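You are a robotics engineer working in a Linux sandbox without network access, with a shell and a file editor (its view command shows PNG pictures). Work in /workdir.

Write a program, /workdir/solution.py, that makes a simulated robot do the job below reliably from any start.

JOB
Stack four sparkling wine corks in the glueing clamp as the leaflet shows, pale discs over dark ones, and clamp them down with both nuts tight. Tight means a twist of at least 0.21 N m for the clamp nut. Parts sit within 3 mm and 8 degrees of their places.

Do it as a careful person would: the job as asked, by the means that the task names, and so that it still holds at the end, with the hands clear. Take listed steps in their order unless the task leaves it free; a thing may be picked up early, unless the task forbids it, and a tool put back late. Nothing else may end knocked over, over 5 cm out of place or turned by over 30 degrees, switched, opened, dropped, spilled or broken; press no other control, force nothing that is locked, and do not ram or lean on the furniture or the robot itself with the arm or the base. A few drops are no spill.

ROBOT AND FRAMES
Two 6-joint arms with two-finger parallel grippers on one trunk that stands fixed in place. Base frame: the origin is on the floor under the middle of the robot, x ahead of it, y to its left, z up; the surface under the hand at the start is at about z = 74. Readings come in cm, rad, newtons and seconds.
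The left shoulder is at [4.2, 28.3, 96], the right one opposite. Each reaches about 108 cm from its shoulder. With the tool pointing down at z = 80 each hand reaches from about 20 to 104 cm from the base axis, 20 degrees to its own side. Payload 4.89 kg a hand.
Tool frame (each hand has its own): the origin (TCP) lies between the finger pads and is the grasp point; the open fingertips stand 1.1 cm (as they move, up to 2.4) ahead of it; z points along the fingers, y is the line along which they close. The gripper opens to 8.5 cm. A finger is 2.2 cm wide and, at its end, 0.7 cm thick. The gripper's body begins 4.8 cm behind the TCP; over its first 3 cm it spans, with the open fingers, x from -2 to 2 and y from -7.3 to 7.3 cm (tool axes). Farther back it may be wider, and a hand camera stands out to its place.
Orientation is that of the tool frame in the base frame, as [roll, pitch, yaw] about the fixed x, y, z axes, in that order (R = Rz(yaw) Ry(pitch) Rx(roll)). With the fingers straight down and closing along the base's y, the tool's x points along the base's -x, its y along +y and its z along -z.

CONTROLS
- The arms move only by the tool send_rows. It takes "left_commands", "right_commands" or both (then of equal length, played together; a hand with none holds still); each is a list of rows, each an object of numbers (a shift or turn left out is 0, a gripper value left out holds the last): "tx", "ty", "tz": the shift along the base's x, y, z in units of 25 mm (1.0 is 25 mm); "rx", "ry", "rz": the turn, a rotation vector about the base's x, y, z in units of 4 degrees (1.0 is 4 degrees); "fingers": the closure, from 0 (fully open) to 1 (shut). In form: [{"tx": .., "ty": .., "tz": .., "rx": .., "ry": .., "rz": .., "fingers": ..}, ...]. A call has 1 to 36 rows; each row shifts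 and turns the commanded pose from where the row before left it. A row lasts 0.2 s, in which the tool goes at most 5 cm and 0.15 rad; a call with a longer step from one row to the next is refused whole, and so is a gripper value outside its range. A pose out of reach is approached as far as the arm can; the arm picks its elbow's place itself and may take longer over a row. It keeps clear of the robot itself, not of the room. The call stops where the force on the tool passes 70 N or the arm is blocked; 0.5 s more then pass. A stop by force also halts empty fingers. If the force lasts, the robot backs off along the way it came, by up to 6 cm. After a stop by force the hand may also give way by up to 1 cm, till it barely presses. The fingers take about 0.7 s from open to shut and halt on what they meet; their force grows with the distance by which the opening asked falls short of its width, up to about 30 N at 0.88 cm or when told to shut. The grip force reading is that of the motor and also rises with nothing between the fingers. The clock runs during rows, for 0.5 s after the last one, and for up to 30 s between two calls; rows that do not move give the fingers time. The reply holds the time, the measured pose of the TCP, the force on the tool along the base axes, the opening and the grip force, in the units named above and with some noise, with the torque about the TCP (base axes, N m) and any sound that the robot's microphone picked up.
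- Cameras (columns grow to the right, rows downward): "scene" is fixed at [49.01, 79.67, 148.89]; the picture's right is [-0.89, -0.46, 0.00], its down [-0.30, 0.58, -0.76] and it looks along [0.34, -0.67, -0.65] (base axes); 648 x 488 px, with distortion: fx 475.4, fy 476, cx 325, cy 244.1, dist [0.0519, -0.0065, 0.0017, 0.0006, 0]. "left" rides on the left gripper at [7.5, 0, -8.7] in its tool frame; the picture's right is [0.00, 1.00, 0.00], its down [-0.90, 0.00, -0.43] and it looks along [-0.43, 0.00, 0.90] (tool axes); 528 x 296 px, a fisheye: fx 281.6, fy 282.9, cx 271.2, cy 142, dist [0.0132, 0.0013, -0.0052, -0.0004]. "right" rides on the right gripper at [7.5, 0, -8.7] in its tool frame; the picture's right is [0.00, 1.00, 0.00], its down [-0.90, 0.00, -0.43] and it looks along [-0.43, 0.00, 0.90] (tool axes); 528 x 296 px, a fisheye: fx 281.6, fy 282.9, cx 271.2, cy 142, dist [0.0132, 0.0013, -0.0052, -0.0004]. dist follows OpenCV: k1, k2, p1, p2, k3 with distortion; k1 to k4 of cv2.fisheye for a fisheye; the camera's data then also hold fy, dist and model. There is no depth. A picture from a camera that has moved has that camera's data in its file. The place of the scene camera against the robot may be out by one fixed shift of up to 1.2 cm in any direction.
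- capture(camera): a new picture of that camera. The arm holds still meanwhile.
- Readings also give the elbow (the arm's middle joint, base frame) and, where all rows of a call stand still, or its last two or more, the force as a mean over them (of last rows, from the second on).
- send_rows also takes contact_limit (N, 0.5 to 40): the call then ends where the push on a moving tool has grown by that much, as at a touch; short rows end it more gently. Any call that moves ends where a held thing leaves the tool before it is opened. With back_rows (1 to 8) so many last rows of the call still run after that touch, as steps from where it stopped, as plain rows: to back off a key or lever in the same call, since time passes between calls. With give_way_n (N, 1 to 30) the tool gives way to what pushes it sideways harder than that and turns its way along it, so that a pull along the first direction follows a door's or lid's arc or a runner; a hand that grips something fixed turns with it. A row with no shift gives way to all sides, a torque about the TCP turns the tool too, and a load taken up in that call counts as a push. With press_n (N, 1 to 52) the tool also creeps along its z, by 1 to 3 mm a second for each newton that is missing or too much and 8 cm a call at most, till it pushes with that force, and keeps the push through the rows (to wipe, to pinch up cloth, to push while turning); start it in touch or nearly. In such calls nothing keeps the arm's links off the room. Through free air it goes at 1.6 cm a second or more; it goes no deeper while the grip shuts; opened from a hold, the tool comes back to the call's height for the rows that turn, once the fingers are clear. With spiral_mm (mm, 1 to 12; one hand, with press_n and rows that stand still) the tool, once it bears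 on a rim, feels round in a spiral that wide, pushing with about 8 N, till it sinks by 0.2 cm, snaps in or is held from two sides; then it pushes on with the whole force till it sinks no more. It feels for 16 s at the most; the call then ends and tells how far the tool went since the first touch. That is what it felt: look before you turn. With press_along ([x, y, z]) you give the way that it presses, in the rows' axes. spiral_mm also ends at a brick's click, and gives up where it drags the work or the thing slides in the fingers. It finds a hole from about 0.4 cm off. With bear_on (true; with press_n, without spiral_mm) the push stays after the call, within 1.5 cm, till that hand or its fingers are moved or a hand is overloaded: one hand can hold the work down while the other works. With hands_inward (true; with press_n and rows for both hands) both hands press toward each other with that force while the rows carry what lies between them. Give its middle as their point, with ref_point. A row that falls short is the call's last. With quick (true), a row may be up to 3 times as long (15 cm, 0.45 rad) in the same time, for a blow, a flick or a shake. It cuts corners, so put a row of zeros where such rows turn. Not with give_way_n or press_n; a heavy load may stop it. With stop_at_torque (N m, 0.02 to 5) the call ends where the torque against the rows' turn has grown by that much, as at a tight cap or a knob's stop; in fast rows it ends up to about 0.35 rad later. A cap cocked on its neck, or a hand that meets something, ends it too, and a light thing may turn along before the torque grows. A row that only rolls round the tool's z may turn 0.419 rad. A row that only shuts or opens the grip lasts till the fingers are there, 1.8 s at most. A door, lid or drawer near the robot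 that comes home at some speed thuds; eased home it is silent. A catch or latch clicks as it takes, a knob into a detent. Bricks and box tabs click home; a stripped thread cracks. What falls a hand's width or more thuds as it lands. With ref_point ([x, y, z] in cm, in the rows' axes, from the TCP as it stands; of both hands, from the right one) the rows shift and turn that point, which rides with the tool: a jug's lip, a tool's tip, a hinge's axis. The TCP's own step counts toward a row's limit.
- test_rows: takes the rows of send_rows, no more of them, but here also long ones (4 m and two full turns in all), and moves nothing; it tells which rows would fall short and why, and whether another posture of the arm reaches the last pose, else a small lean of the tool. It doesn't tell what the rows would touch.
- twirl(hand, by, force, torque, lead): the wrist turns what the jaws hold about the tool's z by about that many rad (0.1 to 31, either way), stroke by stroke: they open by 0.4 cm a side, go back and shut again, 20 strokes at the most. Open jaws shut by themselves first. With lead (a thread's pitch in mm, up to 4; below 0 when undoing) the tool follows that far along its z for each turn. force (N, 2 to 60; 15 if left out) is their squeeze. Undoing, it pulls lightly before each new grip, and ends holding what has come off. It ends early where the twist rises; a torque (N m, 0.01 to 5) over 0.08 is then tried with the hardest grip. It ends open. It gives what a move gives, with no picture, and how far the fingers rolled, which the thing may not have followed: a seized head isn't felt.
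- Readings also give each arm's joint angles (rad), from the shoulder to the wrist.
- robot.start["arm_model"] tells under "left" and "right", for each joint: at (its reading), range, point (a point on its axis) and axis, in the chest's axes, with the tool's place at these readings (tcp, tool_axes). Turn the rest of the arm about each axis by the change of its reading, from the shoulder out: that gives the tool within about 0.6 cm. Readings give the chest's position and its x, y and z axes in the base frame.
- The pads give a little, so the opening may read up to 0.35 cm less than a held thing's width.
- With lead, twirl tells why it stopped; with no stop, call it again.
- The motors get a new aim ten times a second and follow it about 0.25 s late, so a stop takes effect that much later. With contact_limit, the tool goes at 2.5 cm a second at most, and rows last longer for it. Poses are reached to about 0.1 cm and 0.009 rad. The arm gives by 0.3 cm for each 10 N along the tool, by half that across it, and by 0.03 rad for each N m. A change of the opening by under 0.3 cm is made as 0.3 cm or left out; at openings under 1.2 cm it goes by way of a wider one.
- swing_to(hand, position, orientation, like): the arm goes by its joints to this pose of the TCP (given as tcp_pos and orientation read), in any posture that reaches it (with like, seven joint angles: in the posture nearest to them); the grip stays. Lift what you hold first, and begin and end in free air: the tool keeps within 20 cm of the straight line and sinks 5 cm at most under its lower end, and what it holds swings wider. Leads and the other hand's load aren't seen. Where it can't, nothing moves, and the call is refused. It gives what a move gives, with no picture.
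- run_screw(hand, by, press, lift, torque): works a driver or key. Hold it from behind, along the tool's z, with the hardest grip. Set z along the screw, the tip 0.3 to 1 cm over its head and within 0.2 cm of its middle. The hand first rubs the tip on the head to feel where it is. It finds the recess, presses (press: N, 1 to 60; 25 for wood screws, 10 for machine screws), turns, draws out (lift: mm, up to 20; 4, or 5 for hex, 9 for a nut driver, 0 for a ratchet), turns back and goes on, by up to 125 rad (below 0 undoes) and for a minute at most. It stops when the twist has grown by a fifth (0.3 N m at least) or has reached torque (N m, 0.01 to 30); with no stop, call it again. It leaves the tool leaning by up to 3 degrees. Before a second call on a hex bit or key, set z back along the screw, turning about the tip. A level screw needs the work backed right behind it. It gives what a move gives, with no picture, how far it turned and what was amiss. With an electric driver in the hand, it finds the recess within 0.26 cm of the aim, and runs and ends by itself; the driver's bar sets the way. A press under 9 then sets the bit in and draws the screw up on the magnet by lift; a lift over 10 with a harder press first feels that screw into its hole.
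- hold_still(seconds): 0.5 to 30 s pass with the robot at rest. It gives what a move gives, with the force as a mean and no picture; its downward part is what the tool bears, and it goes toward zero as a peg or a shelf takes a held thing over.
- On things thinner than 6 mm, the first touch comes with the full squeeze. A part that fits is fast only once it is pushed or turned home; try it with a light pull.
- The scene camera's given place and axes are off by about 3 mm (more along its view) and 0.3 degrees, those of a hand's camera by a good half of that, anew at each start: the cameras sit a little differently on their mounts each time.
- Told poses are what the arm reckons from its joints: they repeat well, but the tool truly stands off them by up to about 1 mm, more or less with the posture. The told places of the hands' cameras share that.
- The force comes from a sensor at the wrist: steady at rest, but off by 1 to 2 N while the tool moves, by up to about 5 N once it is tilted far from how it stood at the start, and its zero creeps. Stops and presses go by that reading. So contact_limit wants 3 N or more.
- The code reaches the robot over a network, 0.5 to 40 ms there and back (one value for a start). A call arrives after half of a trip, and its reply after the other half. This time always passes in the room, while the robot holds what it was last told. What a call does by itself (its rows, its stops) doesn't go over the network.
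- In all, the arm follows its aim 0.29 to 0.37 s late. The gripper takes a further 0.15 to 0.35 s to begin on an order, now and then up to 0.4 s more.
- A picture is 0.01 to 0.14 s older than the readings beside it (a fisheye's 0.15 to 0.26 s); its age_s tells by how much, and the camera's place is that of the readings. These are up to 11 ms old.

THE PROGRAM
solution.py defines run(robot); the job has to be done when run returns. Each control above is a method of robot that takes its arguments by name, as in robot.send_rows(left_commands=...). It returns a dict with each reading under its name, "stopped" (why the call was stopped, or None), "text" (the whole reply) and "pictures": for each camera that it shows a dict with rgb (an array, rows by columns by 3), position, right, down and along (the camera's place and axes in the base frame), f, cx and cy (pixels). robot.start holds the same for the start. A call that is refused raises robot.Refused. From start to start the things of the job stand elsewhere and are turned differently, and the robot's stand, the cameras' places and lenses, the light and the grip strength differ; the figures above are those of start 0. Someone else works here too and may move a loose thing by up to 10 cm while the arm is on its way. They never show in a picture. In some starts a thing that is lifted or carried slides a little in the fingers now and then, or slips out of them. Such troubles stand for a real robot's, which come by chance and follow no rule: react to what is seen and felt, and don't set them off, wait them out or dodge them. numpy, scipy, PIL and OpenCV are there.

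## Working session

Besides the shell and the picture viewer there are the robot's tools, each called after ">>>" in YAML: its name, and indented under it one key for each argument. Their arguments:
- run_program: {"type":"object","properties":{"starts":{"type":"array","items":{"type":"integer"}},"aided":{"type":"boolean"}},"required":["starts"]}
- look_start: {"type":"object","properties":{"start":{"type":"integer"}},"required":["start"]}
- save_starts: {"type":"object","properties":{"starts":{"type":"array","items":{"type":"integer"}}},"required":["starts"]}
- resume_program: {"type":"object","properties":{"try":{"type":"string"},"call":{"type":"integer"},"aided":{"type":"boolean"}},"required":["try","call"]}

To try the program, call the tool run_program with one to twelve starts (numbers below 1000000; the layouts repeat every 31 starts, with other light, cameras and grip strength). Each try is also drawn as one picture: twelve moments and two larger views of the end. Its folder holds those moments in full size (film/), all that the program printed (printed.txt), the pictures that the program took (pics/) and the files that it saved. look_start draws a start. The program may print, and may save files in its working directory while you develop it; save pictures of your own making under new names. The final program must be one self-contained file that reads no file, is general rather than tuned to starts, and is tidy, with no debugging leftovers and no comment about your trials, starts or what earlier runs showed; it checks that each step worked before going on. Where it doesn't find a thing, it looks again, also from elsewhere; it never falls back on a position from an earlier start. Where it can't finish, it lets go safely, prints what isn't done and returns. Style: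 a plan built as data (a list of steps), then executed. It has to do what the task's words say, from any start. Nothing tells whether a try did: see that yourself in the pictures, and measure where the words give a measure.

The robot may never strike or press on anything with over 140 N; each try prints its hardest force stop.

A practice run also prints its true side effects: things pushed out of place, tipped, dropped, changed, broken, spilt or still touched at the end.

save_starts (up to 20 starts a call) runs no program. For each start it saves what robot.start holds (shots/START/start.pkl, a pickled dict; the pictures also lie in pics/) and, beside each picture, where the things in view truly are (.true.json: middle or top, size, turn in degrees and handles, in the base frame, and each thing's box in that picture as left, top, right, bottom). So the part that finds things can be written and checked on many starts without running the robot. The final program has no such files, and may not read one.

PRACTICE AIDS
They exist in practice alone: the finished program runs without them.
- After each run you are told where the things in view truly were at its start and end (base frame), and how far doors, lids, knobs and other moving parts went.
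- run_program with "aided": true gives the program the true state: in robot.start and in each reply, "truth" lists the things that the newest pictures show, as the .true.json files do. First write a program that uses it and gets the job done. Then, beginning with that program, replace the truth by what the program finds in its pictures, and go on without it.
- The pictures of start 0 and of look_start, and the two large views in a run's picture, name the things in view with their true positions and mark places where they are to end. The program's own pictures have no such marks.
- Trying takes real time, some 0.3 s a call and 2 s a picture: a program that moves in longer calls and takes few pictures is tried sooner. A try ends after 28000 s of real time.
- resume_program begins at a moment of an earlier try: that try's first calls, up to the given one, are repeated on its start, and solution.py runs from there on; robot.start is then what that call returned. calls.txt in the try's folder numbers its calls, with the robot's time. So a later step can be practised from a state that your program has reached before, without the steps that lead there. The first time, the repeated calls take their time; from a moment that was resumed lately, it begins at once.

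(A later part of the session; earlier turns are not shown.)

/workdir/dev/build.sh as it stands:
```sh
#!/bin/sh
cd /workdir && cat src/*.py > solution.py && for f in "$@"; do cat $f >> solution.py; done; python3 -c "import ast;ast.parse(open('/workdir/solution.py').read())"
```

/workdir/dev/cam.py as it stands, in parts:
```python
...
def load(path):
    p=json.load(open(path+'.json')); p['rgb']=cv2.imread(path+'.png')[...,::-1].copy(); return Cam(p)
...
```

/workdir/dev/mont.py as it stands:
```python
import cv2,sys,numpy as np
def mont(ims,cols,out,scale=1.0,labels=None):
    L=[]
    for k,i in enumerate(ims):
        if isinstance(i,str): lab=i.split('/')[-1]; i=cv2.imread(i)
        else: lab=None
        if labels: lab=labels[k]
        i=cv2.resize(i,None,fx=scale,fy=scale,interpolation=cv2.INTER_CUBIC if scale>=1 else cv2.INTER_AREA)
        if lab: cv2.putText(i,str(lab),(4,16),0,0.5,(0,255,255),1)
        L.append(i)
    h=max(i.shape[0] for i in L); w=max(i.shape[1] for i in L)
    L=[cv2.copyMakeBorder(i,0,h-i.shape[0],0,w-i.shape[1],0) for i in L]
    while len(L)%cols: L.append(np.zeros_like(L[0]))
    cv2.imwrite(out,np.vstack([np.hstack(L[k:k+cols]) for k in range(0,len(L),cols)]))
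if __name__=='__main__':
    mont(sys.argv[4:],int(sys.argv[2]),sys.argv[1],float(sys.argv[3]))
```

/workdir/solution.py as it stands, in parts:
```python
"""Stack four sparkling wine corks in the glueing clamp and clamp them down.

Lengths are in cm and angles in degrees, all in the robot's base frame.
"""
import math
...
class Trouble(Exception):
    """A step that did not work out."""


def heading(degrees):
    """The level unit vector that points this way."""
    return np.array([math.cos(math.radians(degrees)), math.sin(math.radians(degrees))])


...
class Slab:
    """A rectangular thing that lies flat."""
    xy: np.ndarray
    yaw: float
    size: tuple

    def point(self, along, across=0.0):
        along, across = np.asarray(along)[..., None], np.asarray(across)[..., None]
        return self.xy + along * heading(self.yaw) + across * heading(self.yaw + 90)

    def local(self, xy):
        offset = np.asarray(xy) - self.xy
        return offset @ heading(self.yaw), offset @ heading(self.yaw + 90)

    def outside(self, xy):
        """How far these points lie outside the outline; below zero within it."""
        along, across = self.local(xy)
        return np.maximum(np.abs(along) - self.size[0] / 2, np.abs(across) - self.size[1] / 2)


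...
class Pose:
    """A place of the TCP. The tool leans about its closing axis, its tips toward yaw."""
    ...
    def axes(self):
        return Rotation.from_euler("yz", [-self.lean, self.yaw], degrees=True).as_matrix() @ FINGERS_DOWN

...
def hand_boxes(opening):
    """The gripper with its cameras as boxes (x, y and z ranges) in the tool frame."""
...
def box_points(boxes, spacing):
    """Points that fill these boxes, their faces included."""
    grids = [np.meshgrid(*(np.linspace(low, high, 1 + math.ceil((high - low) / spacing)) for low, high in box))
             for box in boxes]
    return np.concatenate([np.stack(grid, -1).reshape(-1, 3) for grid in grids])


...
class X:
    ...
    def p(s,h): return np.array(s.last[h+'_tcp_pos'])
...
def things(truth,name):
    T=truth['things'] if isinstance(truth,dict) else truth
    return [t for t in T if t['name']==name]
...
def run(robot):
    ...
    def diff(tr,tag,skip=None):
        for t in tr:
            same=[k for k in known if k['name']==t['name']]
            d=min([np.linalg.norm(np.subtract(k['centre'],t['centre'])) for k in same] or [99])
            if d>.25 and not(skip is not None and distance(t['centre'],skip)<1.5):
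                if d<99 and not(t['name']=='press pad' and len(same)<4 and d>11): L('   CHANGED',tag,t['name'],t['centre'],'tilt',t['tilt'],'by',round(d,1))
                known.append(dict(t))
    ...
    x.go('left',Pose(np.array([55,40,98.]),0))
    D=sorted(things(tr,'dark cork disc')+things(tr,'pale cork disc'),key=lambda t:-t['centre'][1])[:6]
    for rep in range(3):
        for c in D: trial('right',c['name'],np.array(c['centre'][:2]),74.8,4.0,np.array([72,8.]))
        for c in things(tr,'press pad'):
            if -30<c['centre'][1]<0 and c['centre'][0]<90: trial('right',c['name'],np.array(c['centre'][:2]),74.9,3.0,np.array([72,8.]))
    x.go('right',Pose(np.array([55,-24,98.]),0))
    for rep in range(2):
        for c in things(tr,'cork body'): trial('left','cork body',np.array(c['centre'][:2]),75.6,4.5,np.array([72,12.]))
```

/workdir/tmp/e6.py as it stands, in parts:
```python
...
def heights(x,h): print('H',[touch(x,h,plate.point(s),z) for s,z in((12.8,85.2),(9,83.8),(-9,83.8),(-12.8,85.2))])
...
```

```bash
cd /workdir
python3 - <<'E'
import pickle,sys,numpy as np,cv2
sys.path.insert(0,'dev')
from mont import mont
S=pickle.load(open('runs/016_start7/shots.pkl','rb'))
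for s in S[:9]: print(s['name'],s['tcp'],[t['centre'][:2] for t in s['truth'] if 'disc' in t['name']][:4])
mont([s['rgb'][...,::-1] for s in S[:6]],3,'tmp/a.png',1.0,[s['name'] for s in S])
E
head -12 runs/016_start7/calls.txt | tr '\n' ';'
```

```text
pale cork disc above [82.51 -7.2  82.12] [[88.8, -7.8], [82.5, -7.2], [88.3, -13.4], [81.9, -12.8]]
pale cork disc lift [82.57 -7.17 79.99] [[88.9, -7.3], [82.6, -7.2], [88.3, -12.9], [82.0, -12.3]]
pale cork disc carry [72.02  7.95 89.8 ] [[88.9, -7.3], [72.1, 8.0], [88.3, -12.9], [82.0, -12.3]]
pale cork disc back [82.53 -7.25 79.09] [[88.9, -7.3], [82.6, -7.3], [88.3, -12.9], [82.0, -12.3]]
dark cork disc above [88.88 -7.81 82.2 ] [[88.9, -7.4], [82.5, -7.2], [88.3, -12.9], [82.0, -12.3]]
dark cork disc lift [88.81 -7.81 79.94] [[89.1, -7.0], [82.5, -8.0], [88.3, -13.8], [82.0, -13.2]]
dark cork disc carry [72.01  7.96 89.87] [[73.0, 7.9], [70.4, 14.1], [66.1, 7.1], [65.3, 13.5]]
dark cork disc back [88.82 -7.71 79.1 ] [[89.1, -6.9], [82.5, -8.4], [88.8, -13.7], [82.4, -13.5]]
pale cork disc above [ 81.92 -12.74  82.15] [[89.1, -7.0], [82.5, -8.6], [88.8, -13.8], [82.4, -13.7]]
1 1.3 s send_rows;2 3.5 s send_rows;3 7.6 s send_rows;4 7.6 s capture;5 10.4 s send_rows;6 11.9 s send_rows;7 13.2 s send_rows;8 13.2 s capture;9 17.3 s send_rows;10 17.4 s capture;11 21.2 s send_rows;12 21.2 s capture;
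```

View /workdir/tmp/a.png

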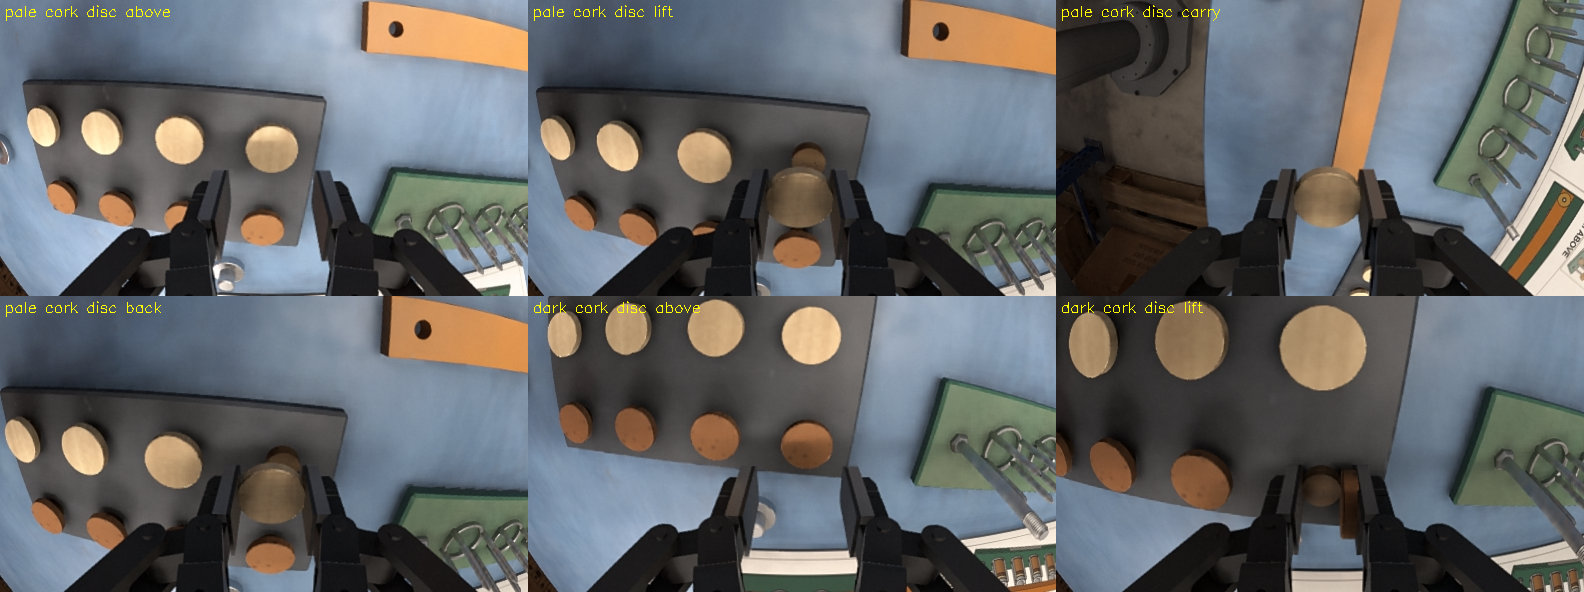

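```bash
cd /workdir
cat > src/a_head.py <<'E'
"""Stack four sparkling wine corks in the glueing clamp and clamp them down.

Lengths are in cm and angles in degrees, all in the robot's base frame.
"""
import itertools
import math
from dataclasses import dataclass, field, replace

import cv2
import numpy as np
from scipy import ndimage, optimize
from scipy.spatial.transform import Rotation

# ---------------------------------------------------------------- the things

TABLE = 74.0
UP = np.array([0.0, 0.0, 1.0])

# Length, width and height of the flat things.
SLAB_SIZE = {"base": (30.0, 8.0, 1.0), "bar": (29.2, 3.0, 1.2),
             "cork tray": (19.0, 18.0, 1.5), "disc tray": (23.2, 12.6, 0.8)}
CORK_TRAY_FLOOR = TABLE + 0.4
PEDESTAL_TOP = TABLE + 1.8

# The clamp: places along its base, and heights.
CAGES = (-8.4, -2.8, 2.8, 8.4)
STUDS = (-12.8, 12.8)
PIN_OFFSET = (1.56, 0.98)
PIN_TOP = TABLE + 7.2
STUD_TOP = TABLE + 11.0
SEAT = {"body": TABLE + 1.4, "dark disc": TABLE + 5.0, "pale disc": TABLE + 5.6, "pad": TABLE + 6.2,
        "bar": TABLE + 8.6, "nut": TABLE + 9.8}

# The round parts. A rim is a radius, a height and the way that its face looks.
RADIUS = 1.5
BOSS_RADIUS = 0.75
FLANGE = 0.6
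HEIGHT = {"body": 3.6, "dark disc": 0.6, "pale disc": 0.6, "pad": 2.4, "nut": 1.4}
RIMS = {kind: [(RADIUS, height, 1), (RADIUS, 0.0, -1)] for kind, height in HEIGHT.items()}
RIMS["pad"] = [(RADIUS, FLANGE, 1), (RADIUS, 0.0, -1), (BOSS_RADIUS, HEIGHT["pad"], 1)]
RIMS["nut"].append((0.43, HEIGHT["nut"], 1))


class Trouble(Exception):
    """A step that did not work out."""


def heading(degrees):
    """The level unit vector that points this way."""
    return np.array([math.cos(math.radians(degrees)), math.sin(math.radians(degrees))])


def bearing(vector):
    return math.degrees(math.atan2(vector[1], vector[0]))


def wrap(degrees, period=360.0):
    return (degrees + period / 2) % period - period / 2


def at_height(xy, z):
    xy = np.asarray(xy, float)
    return np.concatenate([xy, np.broadcast_to(z, xy.shape[:-1])[..., None]], -1)


def distance(a, b):
    return float(np.linalg.norm(np.asarray(a)[:2] - np.asarray(b)[:2]))


def unit(vectors):
    return vectors / (np.linalg.norm(vectors, axis=-1, keepdims=True) + 1e-12)


def circle(radius, count):
    angle = np.arange(count) * 2 * math.pi / count
    return radius * np.stack([np.cos(angle), np.sin(angle)], -1)


def square(half, step):
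    """The points of a square grid round the origin."""
    line = step * np.arange(-round(half / step), round(half / step) + 1)
    return np.stack(np.meshgrid(line, line, indexing="ij"), -1)


@dataclass(eq=False)
class Slab:
    """A rectangular thing that lies flat."""
    kind: str
    xy: np.ndarray
    yaw: float
    foot: float = TABLE

    @property
    def size(self):
        return SLAB_SIZE[self.kind]

    @property
    def top(self):
        return self.foot + self.size[2]

    def point(self, along, across=0.0):
        along, across = np.asarray(along)[..., None], np.asarray(across)[..., None]
        return self.xy + along * heading(self.yaw) + across * heading(self.yaw + 90)

    def local(self, xy):
        offset = np.asarray(xy) - self.xy
        return offset @ heading(self.yaw), offset @ heading(self.yaw + 90)

    def outside(self, xy):
        """How far these points lie outside the outline; below zero within it."""
        along, across = self.local(xy)
        return np.maximum(np.abs(along) - self.size[0] / 2, np.abs(across) - self.size[1] / 2)

    def moved(self, change):
        return replace(self, xy=self.xy + change[:2], yaw=self.yaw + change[2])

    def edges(self, eye):
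        """Points on the outline as it is seen from there, and the edge's direction at each."""
        points, directions = [], []
        for side in range(4):
            out, run = heading(self.yaw + 90 * side), heading(self.yaw + 90 * side + 90)
            middle, half = self.xy + out * self.size[side % 2] / 2, self.size[1 - side % 2] / 2 - 0.4
            line = middle + np.linspace(-half, half, 36 if side % 2 else 16)[:, None] * run
            points.append(at_height(line, self.foot if (eye[:2] - middle) @ out > 0 else self.top))
            directions.append(np.broadcast_to(at_height(run, 0.0), points[-1].shape))
        return np.concatenate(points), np.concatenate(directions)


@dataclass(eq=False)
class Part:
    """A round part: the middle of its lower face, and its axis."""
    kind: str
    p: np.ndarray
    axis: np.ndarray = field(default_factory=UP.copy)

    @property
    def xy(self):
        return self.p[:2]

    @property
    def foot(self):
        return self.p[2]

    @property
    def top(self):
        return self.foot + HEIGHT[self.kind]

    def moved(self, change):
        return replace(self, p=self.p + at_height(change[:2], 0.0))

    def edges(self, eye):
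        """Points on the rims that can be seen from there, and the rim's direction at each."""
        first = unit(np.cross(self.axis, [0.6, 0.8, 0.01]))
        points, directions = [], []
        for radius, height, face in RIMS[self.kind]:
            out = circle(1.0, round(32 * radius)) @ np.array([first, np.cross(self.axis, first)])
            middle = self.p + height * self.axis
            sight = unit(eye - middle)
            shown = out[(face * self.axis @ sight > 0) | (out @ sight > 0.1)]
            points.append(middle + radius * shown)
            directions.append(np.cross(self.axis, shown))
        return np.concatenate(points), np.concatenate(directions)


E
cat > src/c_view.py <<'E'
# ---------------------------------------------------------------- pictures

TABLE_TINT = np.array([0.85, 0.99, 1.16])


class View:
    """A picture with its camera. The mount error (shift, turn) is in the camera's axes."""

    def __init__(self, picture, hand=None, boxes=(), mount_error=np.zeros(6)):
        self.picture = picture
        self.focus = np.array([picture["f"], picture.get("fy", picture["f"])])
        self.centre = np.array([picture["cx"], picture["cy"]])
        left, _, right = np.linalg.svd([picture["right"], picture["down"], picture["along"]])
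        self.told_axes = left @ right
        self.mount(mount_error)
        self.rgb = self.balanced(np.asarray(picture["rgb"], np.float32))
        tone = cv2.GaussianBlur(np.sqrt(self.rgb + 10.0), (0, 0), 0.8)
        self.slopes = [cv2.Sobel(tone, cv2.CV_32F, 1 - i, i, scale=1 / 8) for i in (0, 1)]
        self.clear = self.past(hand, boxes)

    def mount(self, error):
        self.origin = np.asarray(self.picture["position"], float) + error[:3] @ self.told_axes
        self.axes = Rotation.from_rotvec(error[3:]).as_matrix() @ self.told_axes

    @staticmethod
    def balanced(rgb):
        """Takes the colour cast out, going by the blue table."""
        pixels = rgb[::4, ::4].reshape(-1, 3)
        table = pixels[(pixels[:, 2] > 1.15 * pixels[:, 0]) & (pixels[:, 2] > 90) & (pixels[:, 2] < 245)]
        if len(table) < 200:
            return rgb
        tint = np.median(table / table.mean(1, keepdims=True), 0)
        return rgb * np.sqrt(TABLE_TINT / tint).astype(np.float32)

    def past(self, hand, boxes):
        """The pixels that look past the hand and its load."""
        clear = np.zeros(self.rgb.shape[:2], np.uint8)
        clear[2:-2, 2:-2] = 1
        for box in boxes:
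            if box[2][1] > -8.0:
                outline = self.project(hand.p + box_points([box], 1.5) @ hand.axes.T)
                cv2.fillConvexPoly(clear, cv2.convexHull(np.round(outline).astype(np.int32)), 0)
        return cv2.erode(clear, np.ones((9, 9), np.uint8), borderValue=1).astype(np.float32)

    def project(self, points):
        local = (np.asarray(points, float) - self.origin) @ self.axes.T
        k = self.picture["dist"]
        if self.picture["model"] == "fisheye":
            radius = np.linalg.norm(local[..., :2], axis=-1) + 1e-9
            angle = np.arctan2(radius, local[..., 2])
            bent = angle * np.polyval([k[3], k[2], k[1], k[0], 1.0], angle ** 2)
            flat = local[..., :2] * (bent / radius)[..., None]
        else:
            x, y = (local[..., i] / np.maximum(local[..., 2], 1e-3) for i in (0, 1))
            spread = np.minimum(x * x + y * y, 2.0)
            gain = np.polyval([k[4], k[1], k[0], 1.0], spread)
            flat = np.stack([x * gain + 2 * k[2] * x * y + k[3] * (spread + 2 * x * x),
                             y * gain + 2 * k[3] * x * y + k[2] * (spread + 2 * y * y)], -1)
        return flat * self.focus + self.centre

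    @staticmethod
    def read(image, pixels):
        grid = np.clip(pixels, -100, 2000).astype(np.float32).reshape(len(pixels), -1, 2)
        values = cv2.remap(image, grid, None, cv2.INTER_LINEAR)
        return values.reshape(pixels.shape[:-1] + image.shape[2:])

    def colours(self, points):
        """The colours at these points, and whether the camera has a clear sight of them."""
        pixels = self.project(points)
        return self.read(self.rgb, pixels), self.read(self.clear, pixels) > 0.99

    def detail(self, points):
        """Pixels to a square cm of a level surface at these points."""
        offset = self.origin - points
        return self.focus[0] ** 2 * np.abs(offset[..., 2]) / np.linalg.norm(offset, axis=-1) ** 3

    def normals(self, points, directions):
        """The directions across these edges in the picture; outward where they run anticlockwise."""
        run = unit(self.project(points + 0.05 * directions) - self.project(points))
        return np.stack([-run[..., 1], run[..., 0]], -1)

    def slope(self, pixels, normals):
        """How fast the colour changes at these pixels along the normals."""
        return sum(self.read(self.slopes[i], pixels) * normals[..., i, None] for i in (0, 1))


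def tints(colour):
    """Warmth (red over blue), greenness and brightness of colours."""
    red, green, blue = np.moveaxis(colour, -1, 0)
    total = red + green + blue + 20.0
    return (red - blue) / total, (2 * green - red - blue) / total, total / 3


def ramp(value, low, high):
    return np.clip((value - low) / (high - low), 0.0, 1.0)


E
cat > src/d_fit.py <<'E'
# ---------------------------------------------------------------- fitting shapes to edges

# The change of colour from a thing to the table round it.
CONTRAST = {"base": np.array([0.0, -1.0, 1.0]), "bar": np.array([-0.7, 0.0, 0.7])}


def support(view, thing, shifts):
    """For each shift of the thing, how well its edges show in the picture, from 0 to 1."""
    points, directions = thing.edges(view.origin)
    normals = view.normals(points, directions)
    pixels = view.project(points + at_height(shifts, 0.0)[:, None])
    across = np.linalg.norm(view.slope(pixels, normals), axis=-1)
    along = np.linalg.norm(view.slope(pixels, normals[:, ::-1] * [1, -1]), axis=-1)
    strength = np.maximum(across - 1.5 * along, 0.0)
    clear = view.read(view.clear, pixels) > 0.99
    return (clear * strength / (strength + 0.15)).sum(1) / np.maximum(clear.sum(1), 0.7 * len(points))


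def trace(view, thing, reach):
    """Finds the thing's edges within so many pixels: their pixels, normals and weights."""
    points, directions = thing.edges(view.origin)
    normals = view.normals(points, directions)
    steps = np.arange(-reach, reach + 0.1, 0.25)
    pixels = view.project(points)[:, None] + steps[:, None] * normals[:, None]
    slope = view.slope(pixels, normals[:, None])
    strength = slope @ CONTRAST[thing.kind] if thing.kind in CONTRAST else np.linalg.norm(slope, axis=-1)
    best, rows = strength.argmax(1), np.arange(len(points))
    peak = strength[rows, best]
    crest = np.maximum(strength - 0.7 * peak[:, None], 0.0) * (np.abs(steps - steps[best, None]) <= 1.5)
    found = (crest[..., None] * pixels).sum(1) / (crest.sum(1)[:, None] + 1e-9)
    clear = view.read(view.clear, pixels).min(1) > 0.99
    weights = ramp(peak, 0.06, 0.25) * clear * (best > 0) * (best < len(steps) - 1)
    return points, found, normals, weights, clear


def fit(views, thing, reaches, calibrate=None):
    """Moves the thing onto its edges in the views. With calibrate, the mount error is fitted too.

    Returns the thing, the share of its visible edges that agree, and the mount error.
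    """
    error = np.zeros(6) if calibrate is None else calibrate
    for reach in reaches:
        traces = [trace(view, thing, reach) for view in views]

        def gaps(change):
            turn = Rotation.from_euler("z", change[2], degrees=True).as_matrix()
            middle = at_height(thing.xy, 0.0)
            for view, (points, found, normals, _, _) in zip(views, traces):
                if calibrate is not None:
                    view.mount(change[4:])
                moved = (points - middle) @ turn.T + middle + at_height(change[:2], 0.0)
                yield ((view.project(moved) - found) * normals).sum(-1) + change[3]

        def residuals(change):
            spread = [3.0, 3.0, 10.0, 0.5] + [0.08, 0.08, 0.08, 0.0015, 0.0015, 0.0015]
            fitted = [gap * traced[3] for gap, traced in zip(gaps(change), traces)]
            return np.concatenate(fitted + [0.3 * change / spread[:len(change)]])

        first = np.zeros(4) if calibrate is None else np.concatenate([np.zeros(4), error])
        change = optimize.least_squares(residuals, first, loss="soft_l1", f_scale=0.4, x_scale="jac").x
        agreed = sum(((np.abs(gap) < 1.0) & (traced[3] > 0.3)).sum() for gap, traced in zip(gaps(change), traces))
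        share = agreed / max(sum(traced[4].sum() for traced in traces), 20)
        thing, error = thing.moved(change), change[4:]
    return thing, share, error


def search(view, part, within):
    """The best place for the part within so far of where it is thought to be, and its support."""
    shifts = square(within, 0.08).reshape(-1, 2)
    scores = support(view, part, shifts)
    return part.moved(shifts[scores.argmax()]), float(scores.max())


E
cat > tmp/t.py <<'E'
import sys; sys.path.insert(0,'dev'); sys.path.insert(0,'.')
from solution import *
from mont import mont
import pickle
np.set_printoptions(precision=2,suppress=True,linewidth=160)
def hv(s):
    yaw=bearing(s['along']); p=s['position']+np.r_[7.5*heading(yaw),-8.75]
    return View(s,Pose(p,yaw),hand_boxes(8.5))
res=.2
G=np.stack(np.meshgrid(np.arange(112,56,-res),np.arange(74,-58,-res),indexing='ij'),-1)
ims=[]
for i in [1,3,4,6,9,10]:
    S=pickle.load(open(f'runs/006_start{i}/shots.pkl','rb')); V=[hv(s) for s in S]
    P=at_height(G,74.8); C=0;W=0
    for v in V:
        c,s=v.colours(P); w=s*v.detail(P)**2; C=C+c*w[...,None]; W=W+w
    C=C/(W[...,None]+1e-6); w,g,l=tints(C)
    ims+=[np.clip(C[...,::-1],0,255).astype('u1'),cv2.applyColorMap(np.clip(128+w*400,0,255).astype('u1'),cv2.COLORMAP_TURBO)]
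mont(ims,2,'tmp/a.png',1)
E
sh dev/build.sh && python3 tmp/t.py
```

```text
(no output)
```

View /workdir/tmp/a.png

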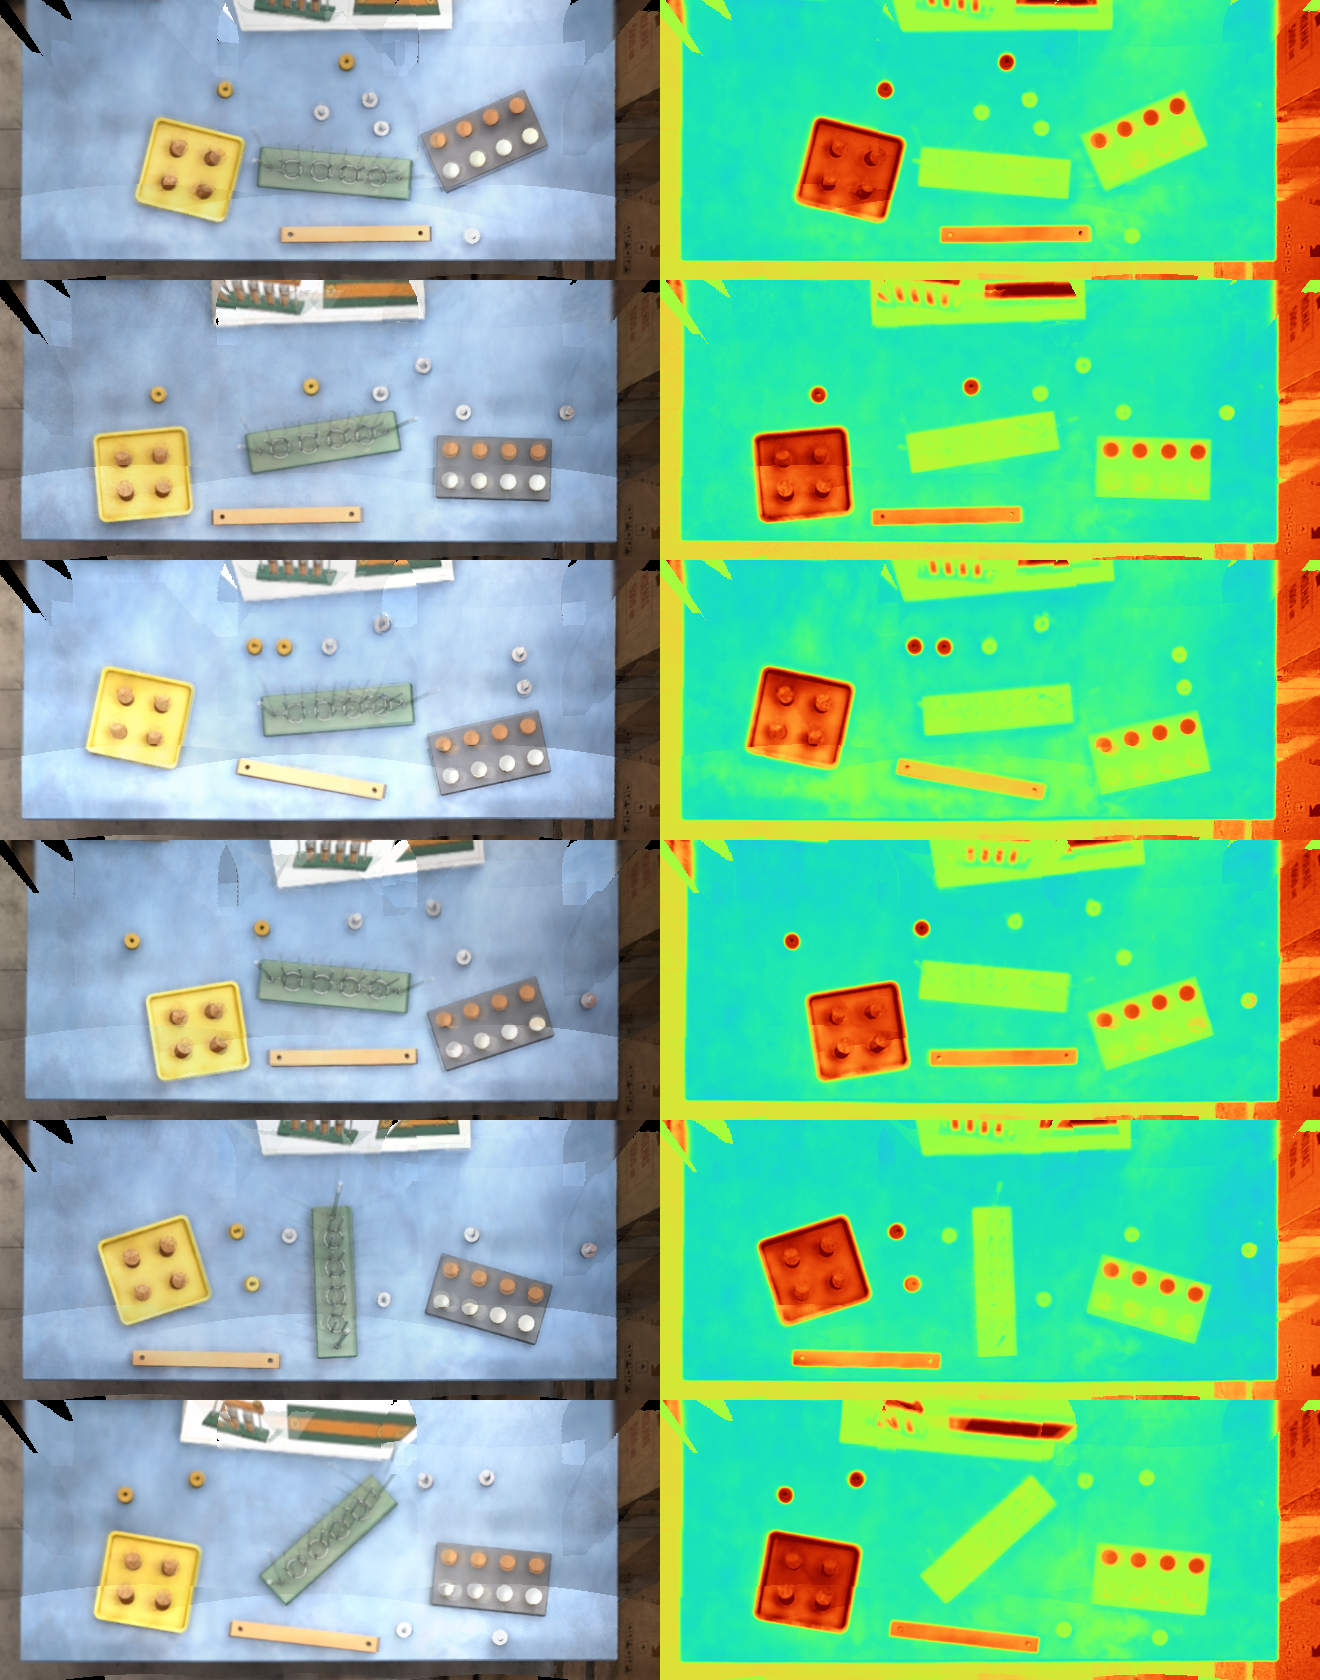

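```bash
cd /workdir && cat > dev/data.py <<'E'
import sys; sys.path.insert(0,'/workdir/dev'); sys.path.insert(0,'/workdir')
from solution import *
from mont import mont
import pickle,glob,json,time
np.set_printoptions(precision=2,suppress=True,linewidth=180)
KIND={'cork body':'body','dark cork disc':'dark disc','pale cork disc':'pale disc','press pad':'pad','clamp nut':'nut'}
def hv(s,err=np.zeros(6)):
    if 'R' in s:
        R=s['R']; yaw=bearing(R[:,1])-90
        return View(s,Pose(s['tcp'],yaw,math.degrees(math.atan2(R[:2,2]@heading(yaw),-R[2,2]))),hand_boxes(s['w']),err)
    yaw=bearing(s['along']); p=s['position']+np.r_[7.5*heading(yaw),-8.75]
    return View(s,Pose(p,yaw),hand_boxes(8.5),err)
def tparts(truth): return [Part(KIND[t['name']],np.array([*t['centre'][:2],t['foot_top_z'][0]])) for t in truth if t['name'] in KIND and t['tilt']<3]
def shots(run): return pickle.load(open(f'/workdir/runs/{run}/shots.pkl','rb'))
def draw(v,things,scale=2):
    im=cv2.resize(np.clip(v.rgb,0,255).astype('u1')[...,::-1],None,fx=scale,fy=scale,interpolation=cv2.INTER_CUBIC)
    for t in things:
        for q in v.project(t.edges(v.origin)[0]):
            if abs(q).max()<3000: cv2.circle(im,tuple(int(a) for a in (q+.5)*scale),1,(0,0,255),-1)
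    return im
E
cat > tmp/t.py <<'E'
import sys; sys.path.insert(0,'dev')
from data import *
rows={}
def add(s,tag,maxd):
    v=hv(s)
    for p in tparts(s['truth']):
        top=p.p+[0,0,RIMS[p.kind][0][1]]
        if np.linalg.norm(top-v.origin)>maxd or p.foot>76: continue
        if not v.colours(top+at_height(circle(1.9,12),0))[1].all(): continue
        q,sc=search(v,p,0.56)
        c,_=v.colours(q.p+at_height(np.r_[circle(1.0,16),circle(1.2,16)],RIMS[p.kind][0][1]))
        o,_=v.colours(q.p+at_height(circle(2.3,24),RIMS[p.kind][0][1]))
        w,g,l=tints(c); wo,go,lo=tints(o)
        rows.setdefault((p.kind,tag),[]).append([sc,np.median(w),np.median(g),np.median(l),np.median(l)/np.median(lo),np.std(l)/np.mean(l)])
for i in range(12):
    for s in shots(f'006_start{i}'): add(s,'far',42)
for i in range(1,9):
    for s in shots(f'015_start{i}'):
        if s['name'].endswith(('above','carry')): add(s,'near',24)
for k in sorted(rows):
    a=np.array(rows[k]); print(k,len(a))
    print('   ',' | '.join(n+' '+' '.join(f'{x:.2f}' if n!='L' else f'{x:.0f}' for x in np.percentile(a[:,j],[1,10,50,90,99])) for j,n in enumerate(['sup','w','g','L','rel','tex'])))
E
time python3 tmp/t.py
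```

```text
('body', 'far') 73
    sup 0.58 0.66 0.70 0.78 0.83 | w 0.08 0.11 0.17 0.22 0.23 | g -0.01 -0.00 0.03 0.06 0.08 | L 154 172 204 231 242 | rel 0.91 0.92 1.00 1.10 1.21 | tex 0.02 0.03 0.04 0.06 0.07
('body', 'near') 61
    sup 0.72 0.74 0.78 0.82 0.85 | w 0.21 0.22 0.24 0.25 0.26 | g -0.03 -0.03 -0.02 -0.01 -0.00 | L 82 88 121 169 196 | rel 0.63 0.70 0.87 1.08 1.23 | tex 0.05 0.06 0.07 0.14 0.17
('dark disc', 'far') 74
    sup 0.80 0.83 0.85 0.87 0.88 | w 0.12 0.16 0.21 0.23 0.24 | g -0.04 -0.04 -0.02 0.01 0.04 | L 133 148 180 210 225 | rel 1.15 1.18 1.24 1.34 1.40 | tex 0.01 0.01 0.02 0.03 0.04
('dark disc', 'near') 61
    sup 0.76 0.79 0.82 0.85 0.86 | w 0.22 0.24 0.25 0.26 0.27 | g -0.07 -0.06 -0.05 -0.04 -0.03 | L 84 93 111 143 163 | rel 1.00 1.05 1.23 1.40 1.54 | tex 0.02 0.02 0.05 0.11 0.18
('pad', 'far') 26
    sup 0.49 0.61 0.73 0.80 0.82 | w -0.01 -0.01 0.00 0.01 0.06 | g -0.06 -0.01 -0.00 0.00 0.01 | L 140 209 237 261 262 | rel 0.99 1.08 1.21 1.37 1.40 | tex 0.00 0.00 0.02 0.08 0.12
('pad', 'near') 12
    sup 0.61 0.62 0.72 0.79 0.80 | w 0.01 0.02 0.03 0.03 0.03 | g -0.01 -0.01 -0.01 -0.00 -0.00 | L 142 152 178 211 218 | rel 1.16 1.18 1.37 1.55 1.58 | tex 0.08 0.09 0.10 0.16 0.18
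('pale disc', 'far') 57
    sup 0.87 0.90 0.92 0.93 0.94 | w -0.01 -0.01 0.01 0.03 0.05 | g -0.00 0.00 0.01 0.03 0.04 | L 234 243 256 261 262 | rel 1.36 1.42 1.62 1.87 2.12 | tex 0.00 0.00 0.00 0.01 0.02
('pale disc', 'near') 96
    sup 0.83 0.87 0.91 0.93 0.94 | w 0.05 0.09 0.13 0.15 0.17 | g 0.00 0.01 0.02 0.04 0.06 | L 127 154 191 228 250 | rel 1.62 1.72 2.16 2.48 2.69 | tex 0.01 0.02 0.04 0.08 0.11
real	0m3.612s
user	0m3.244s
sys	0m0.473s
```

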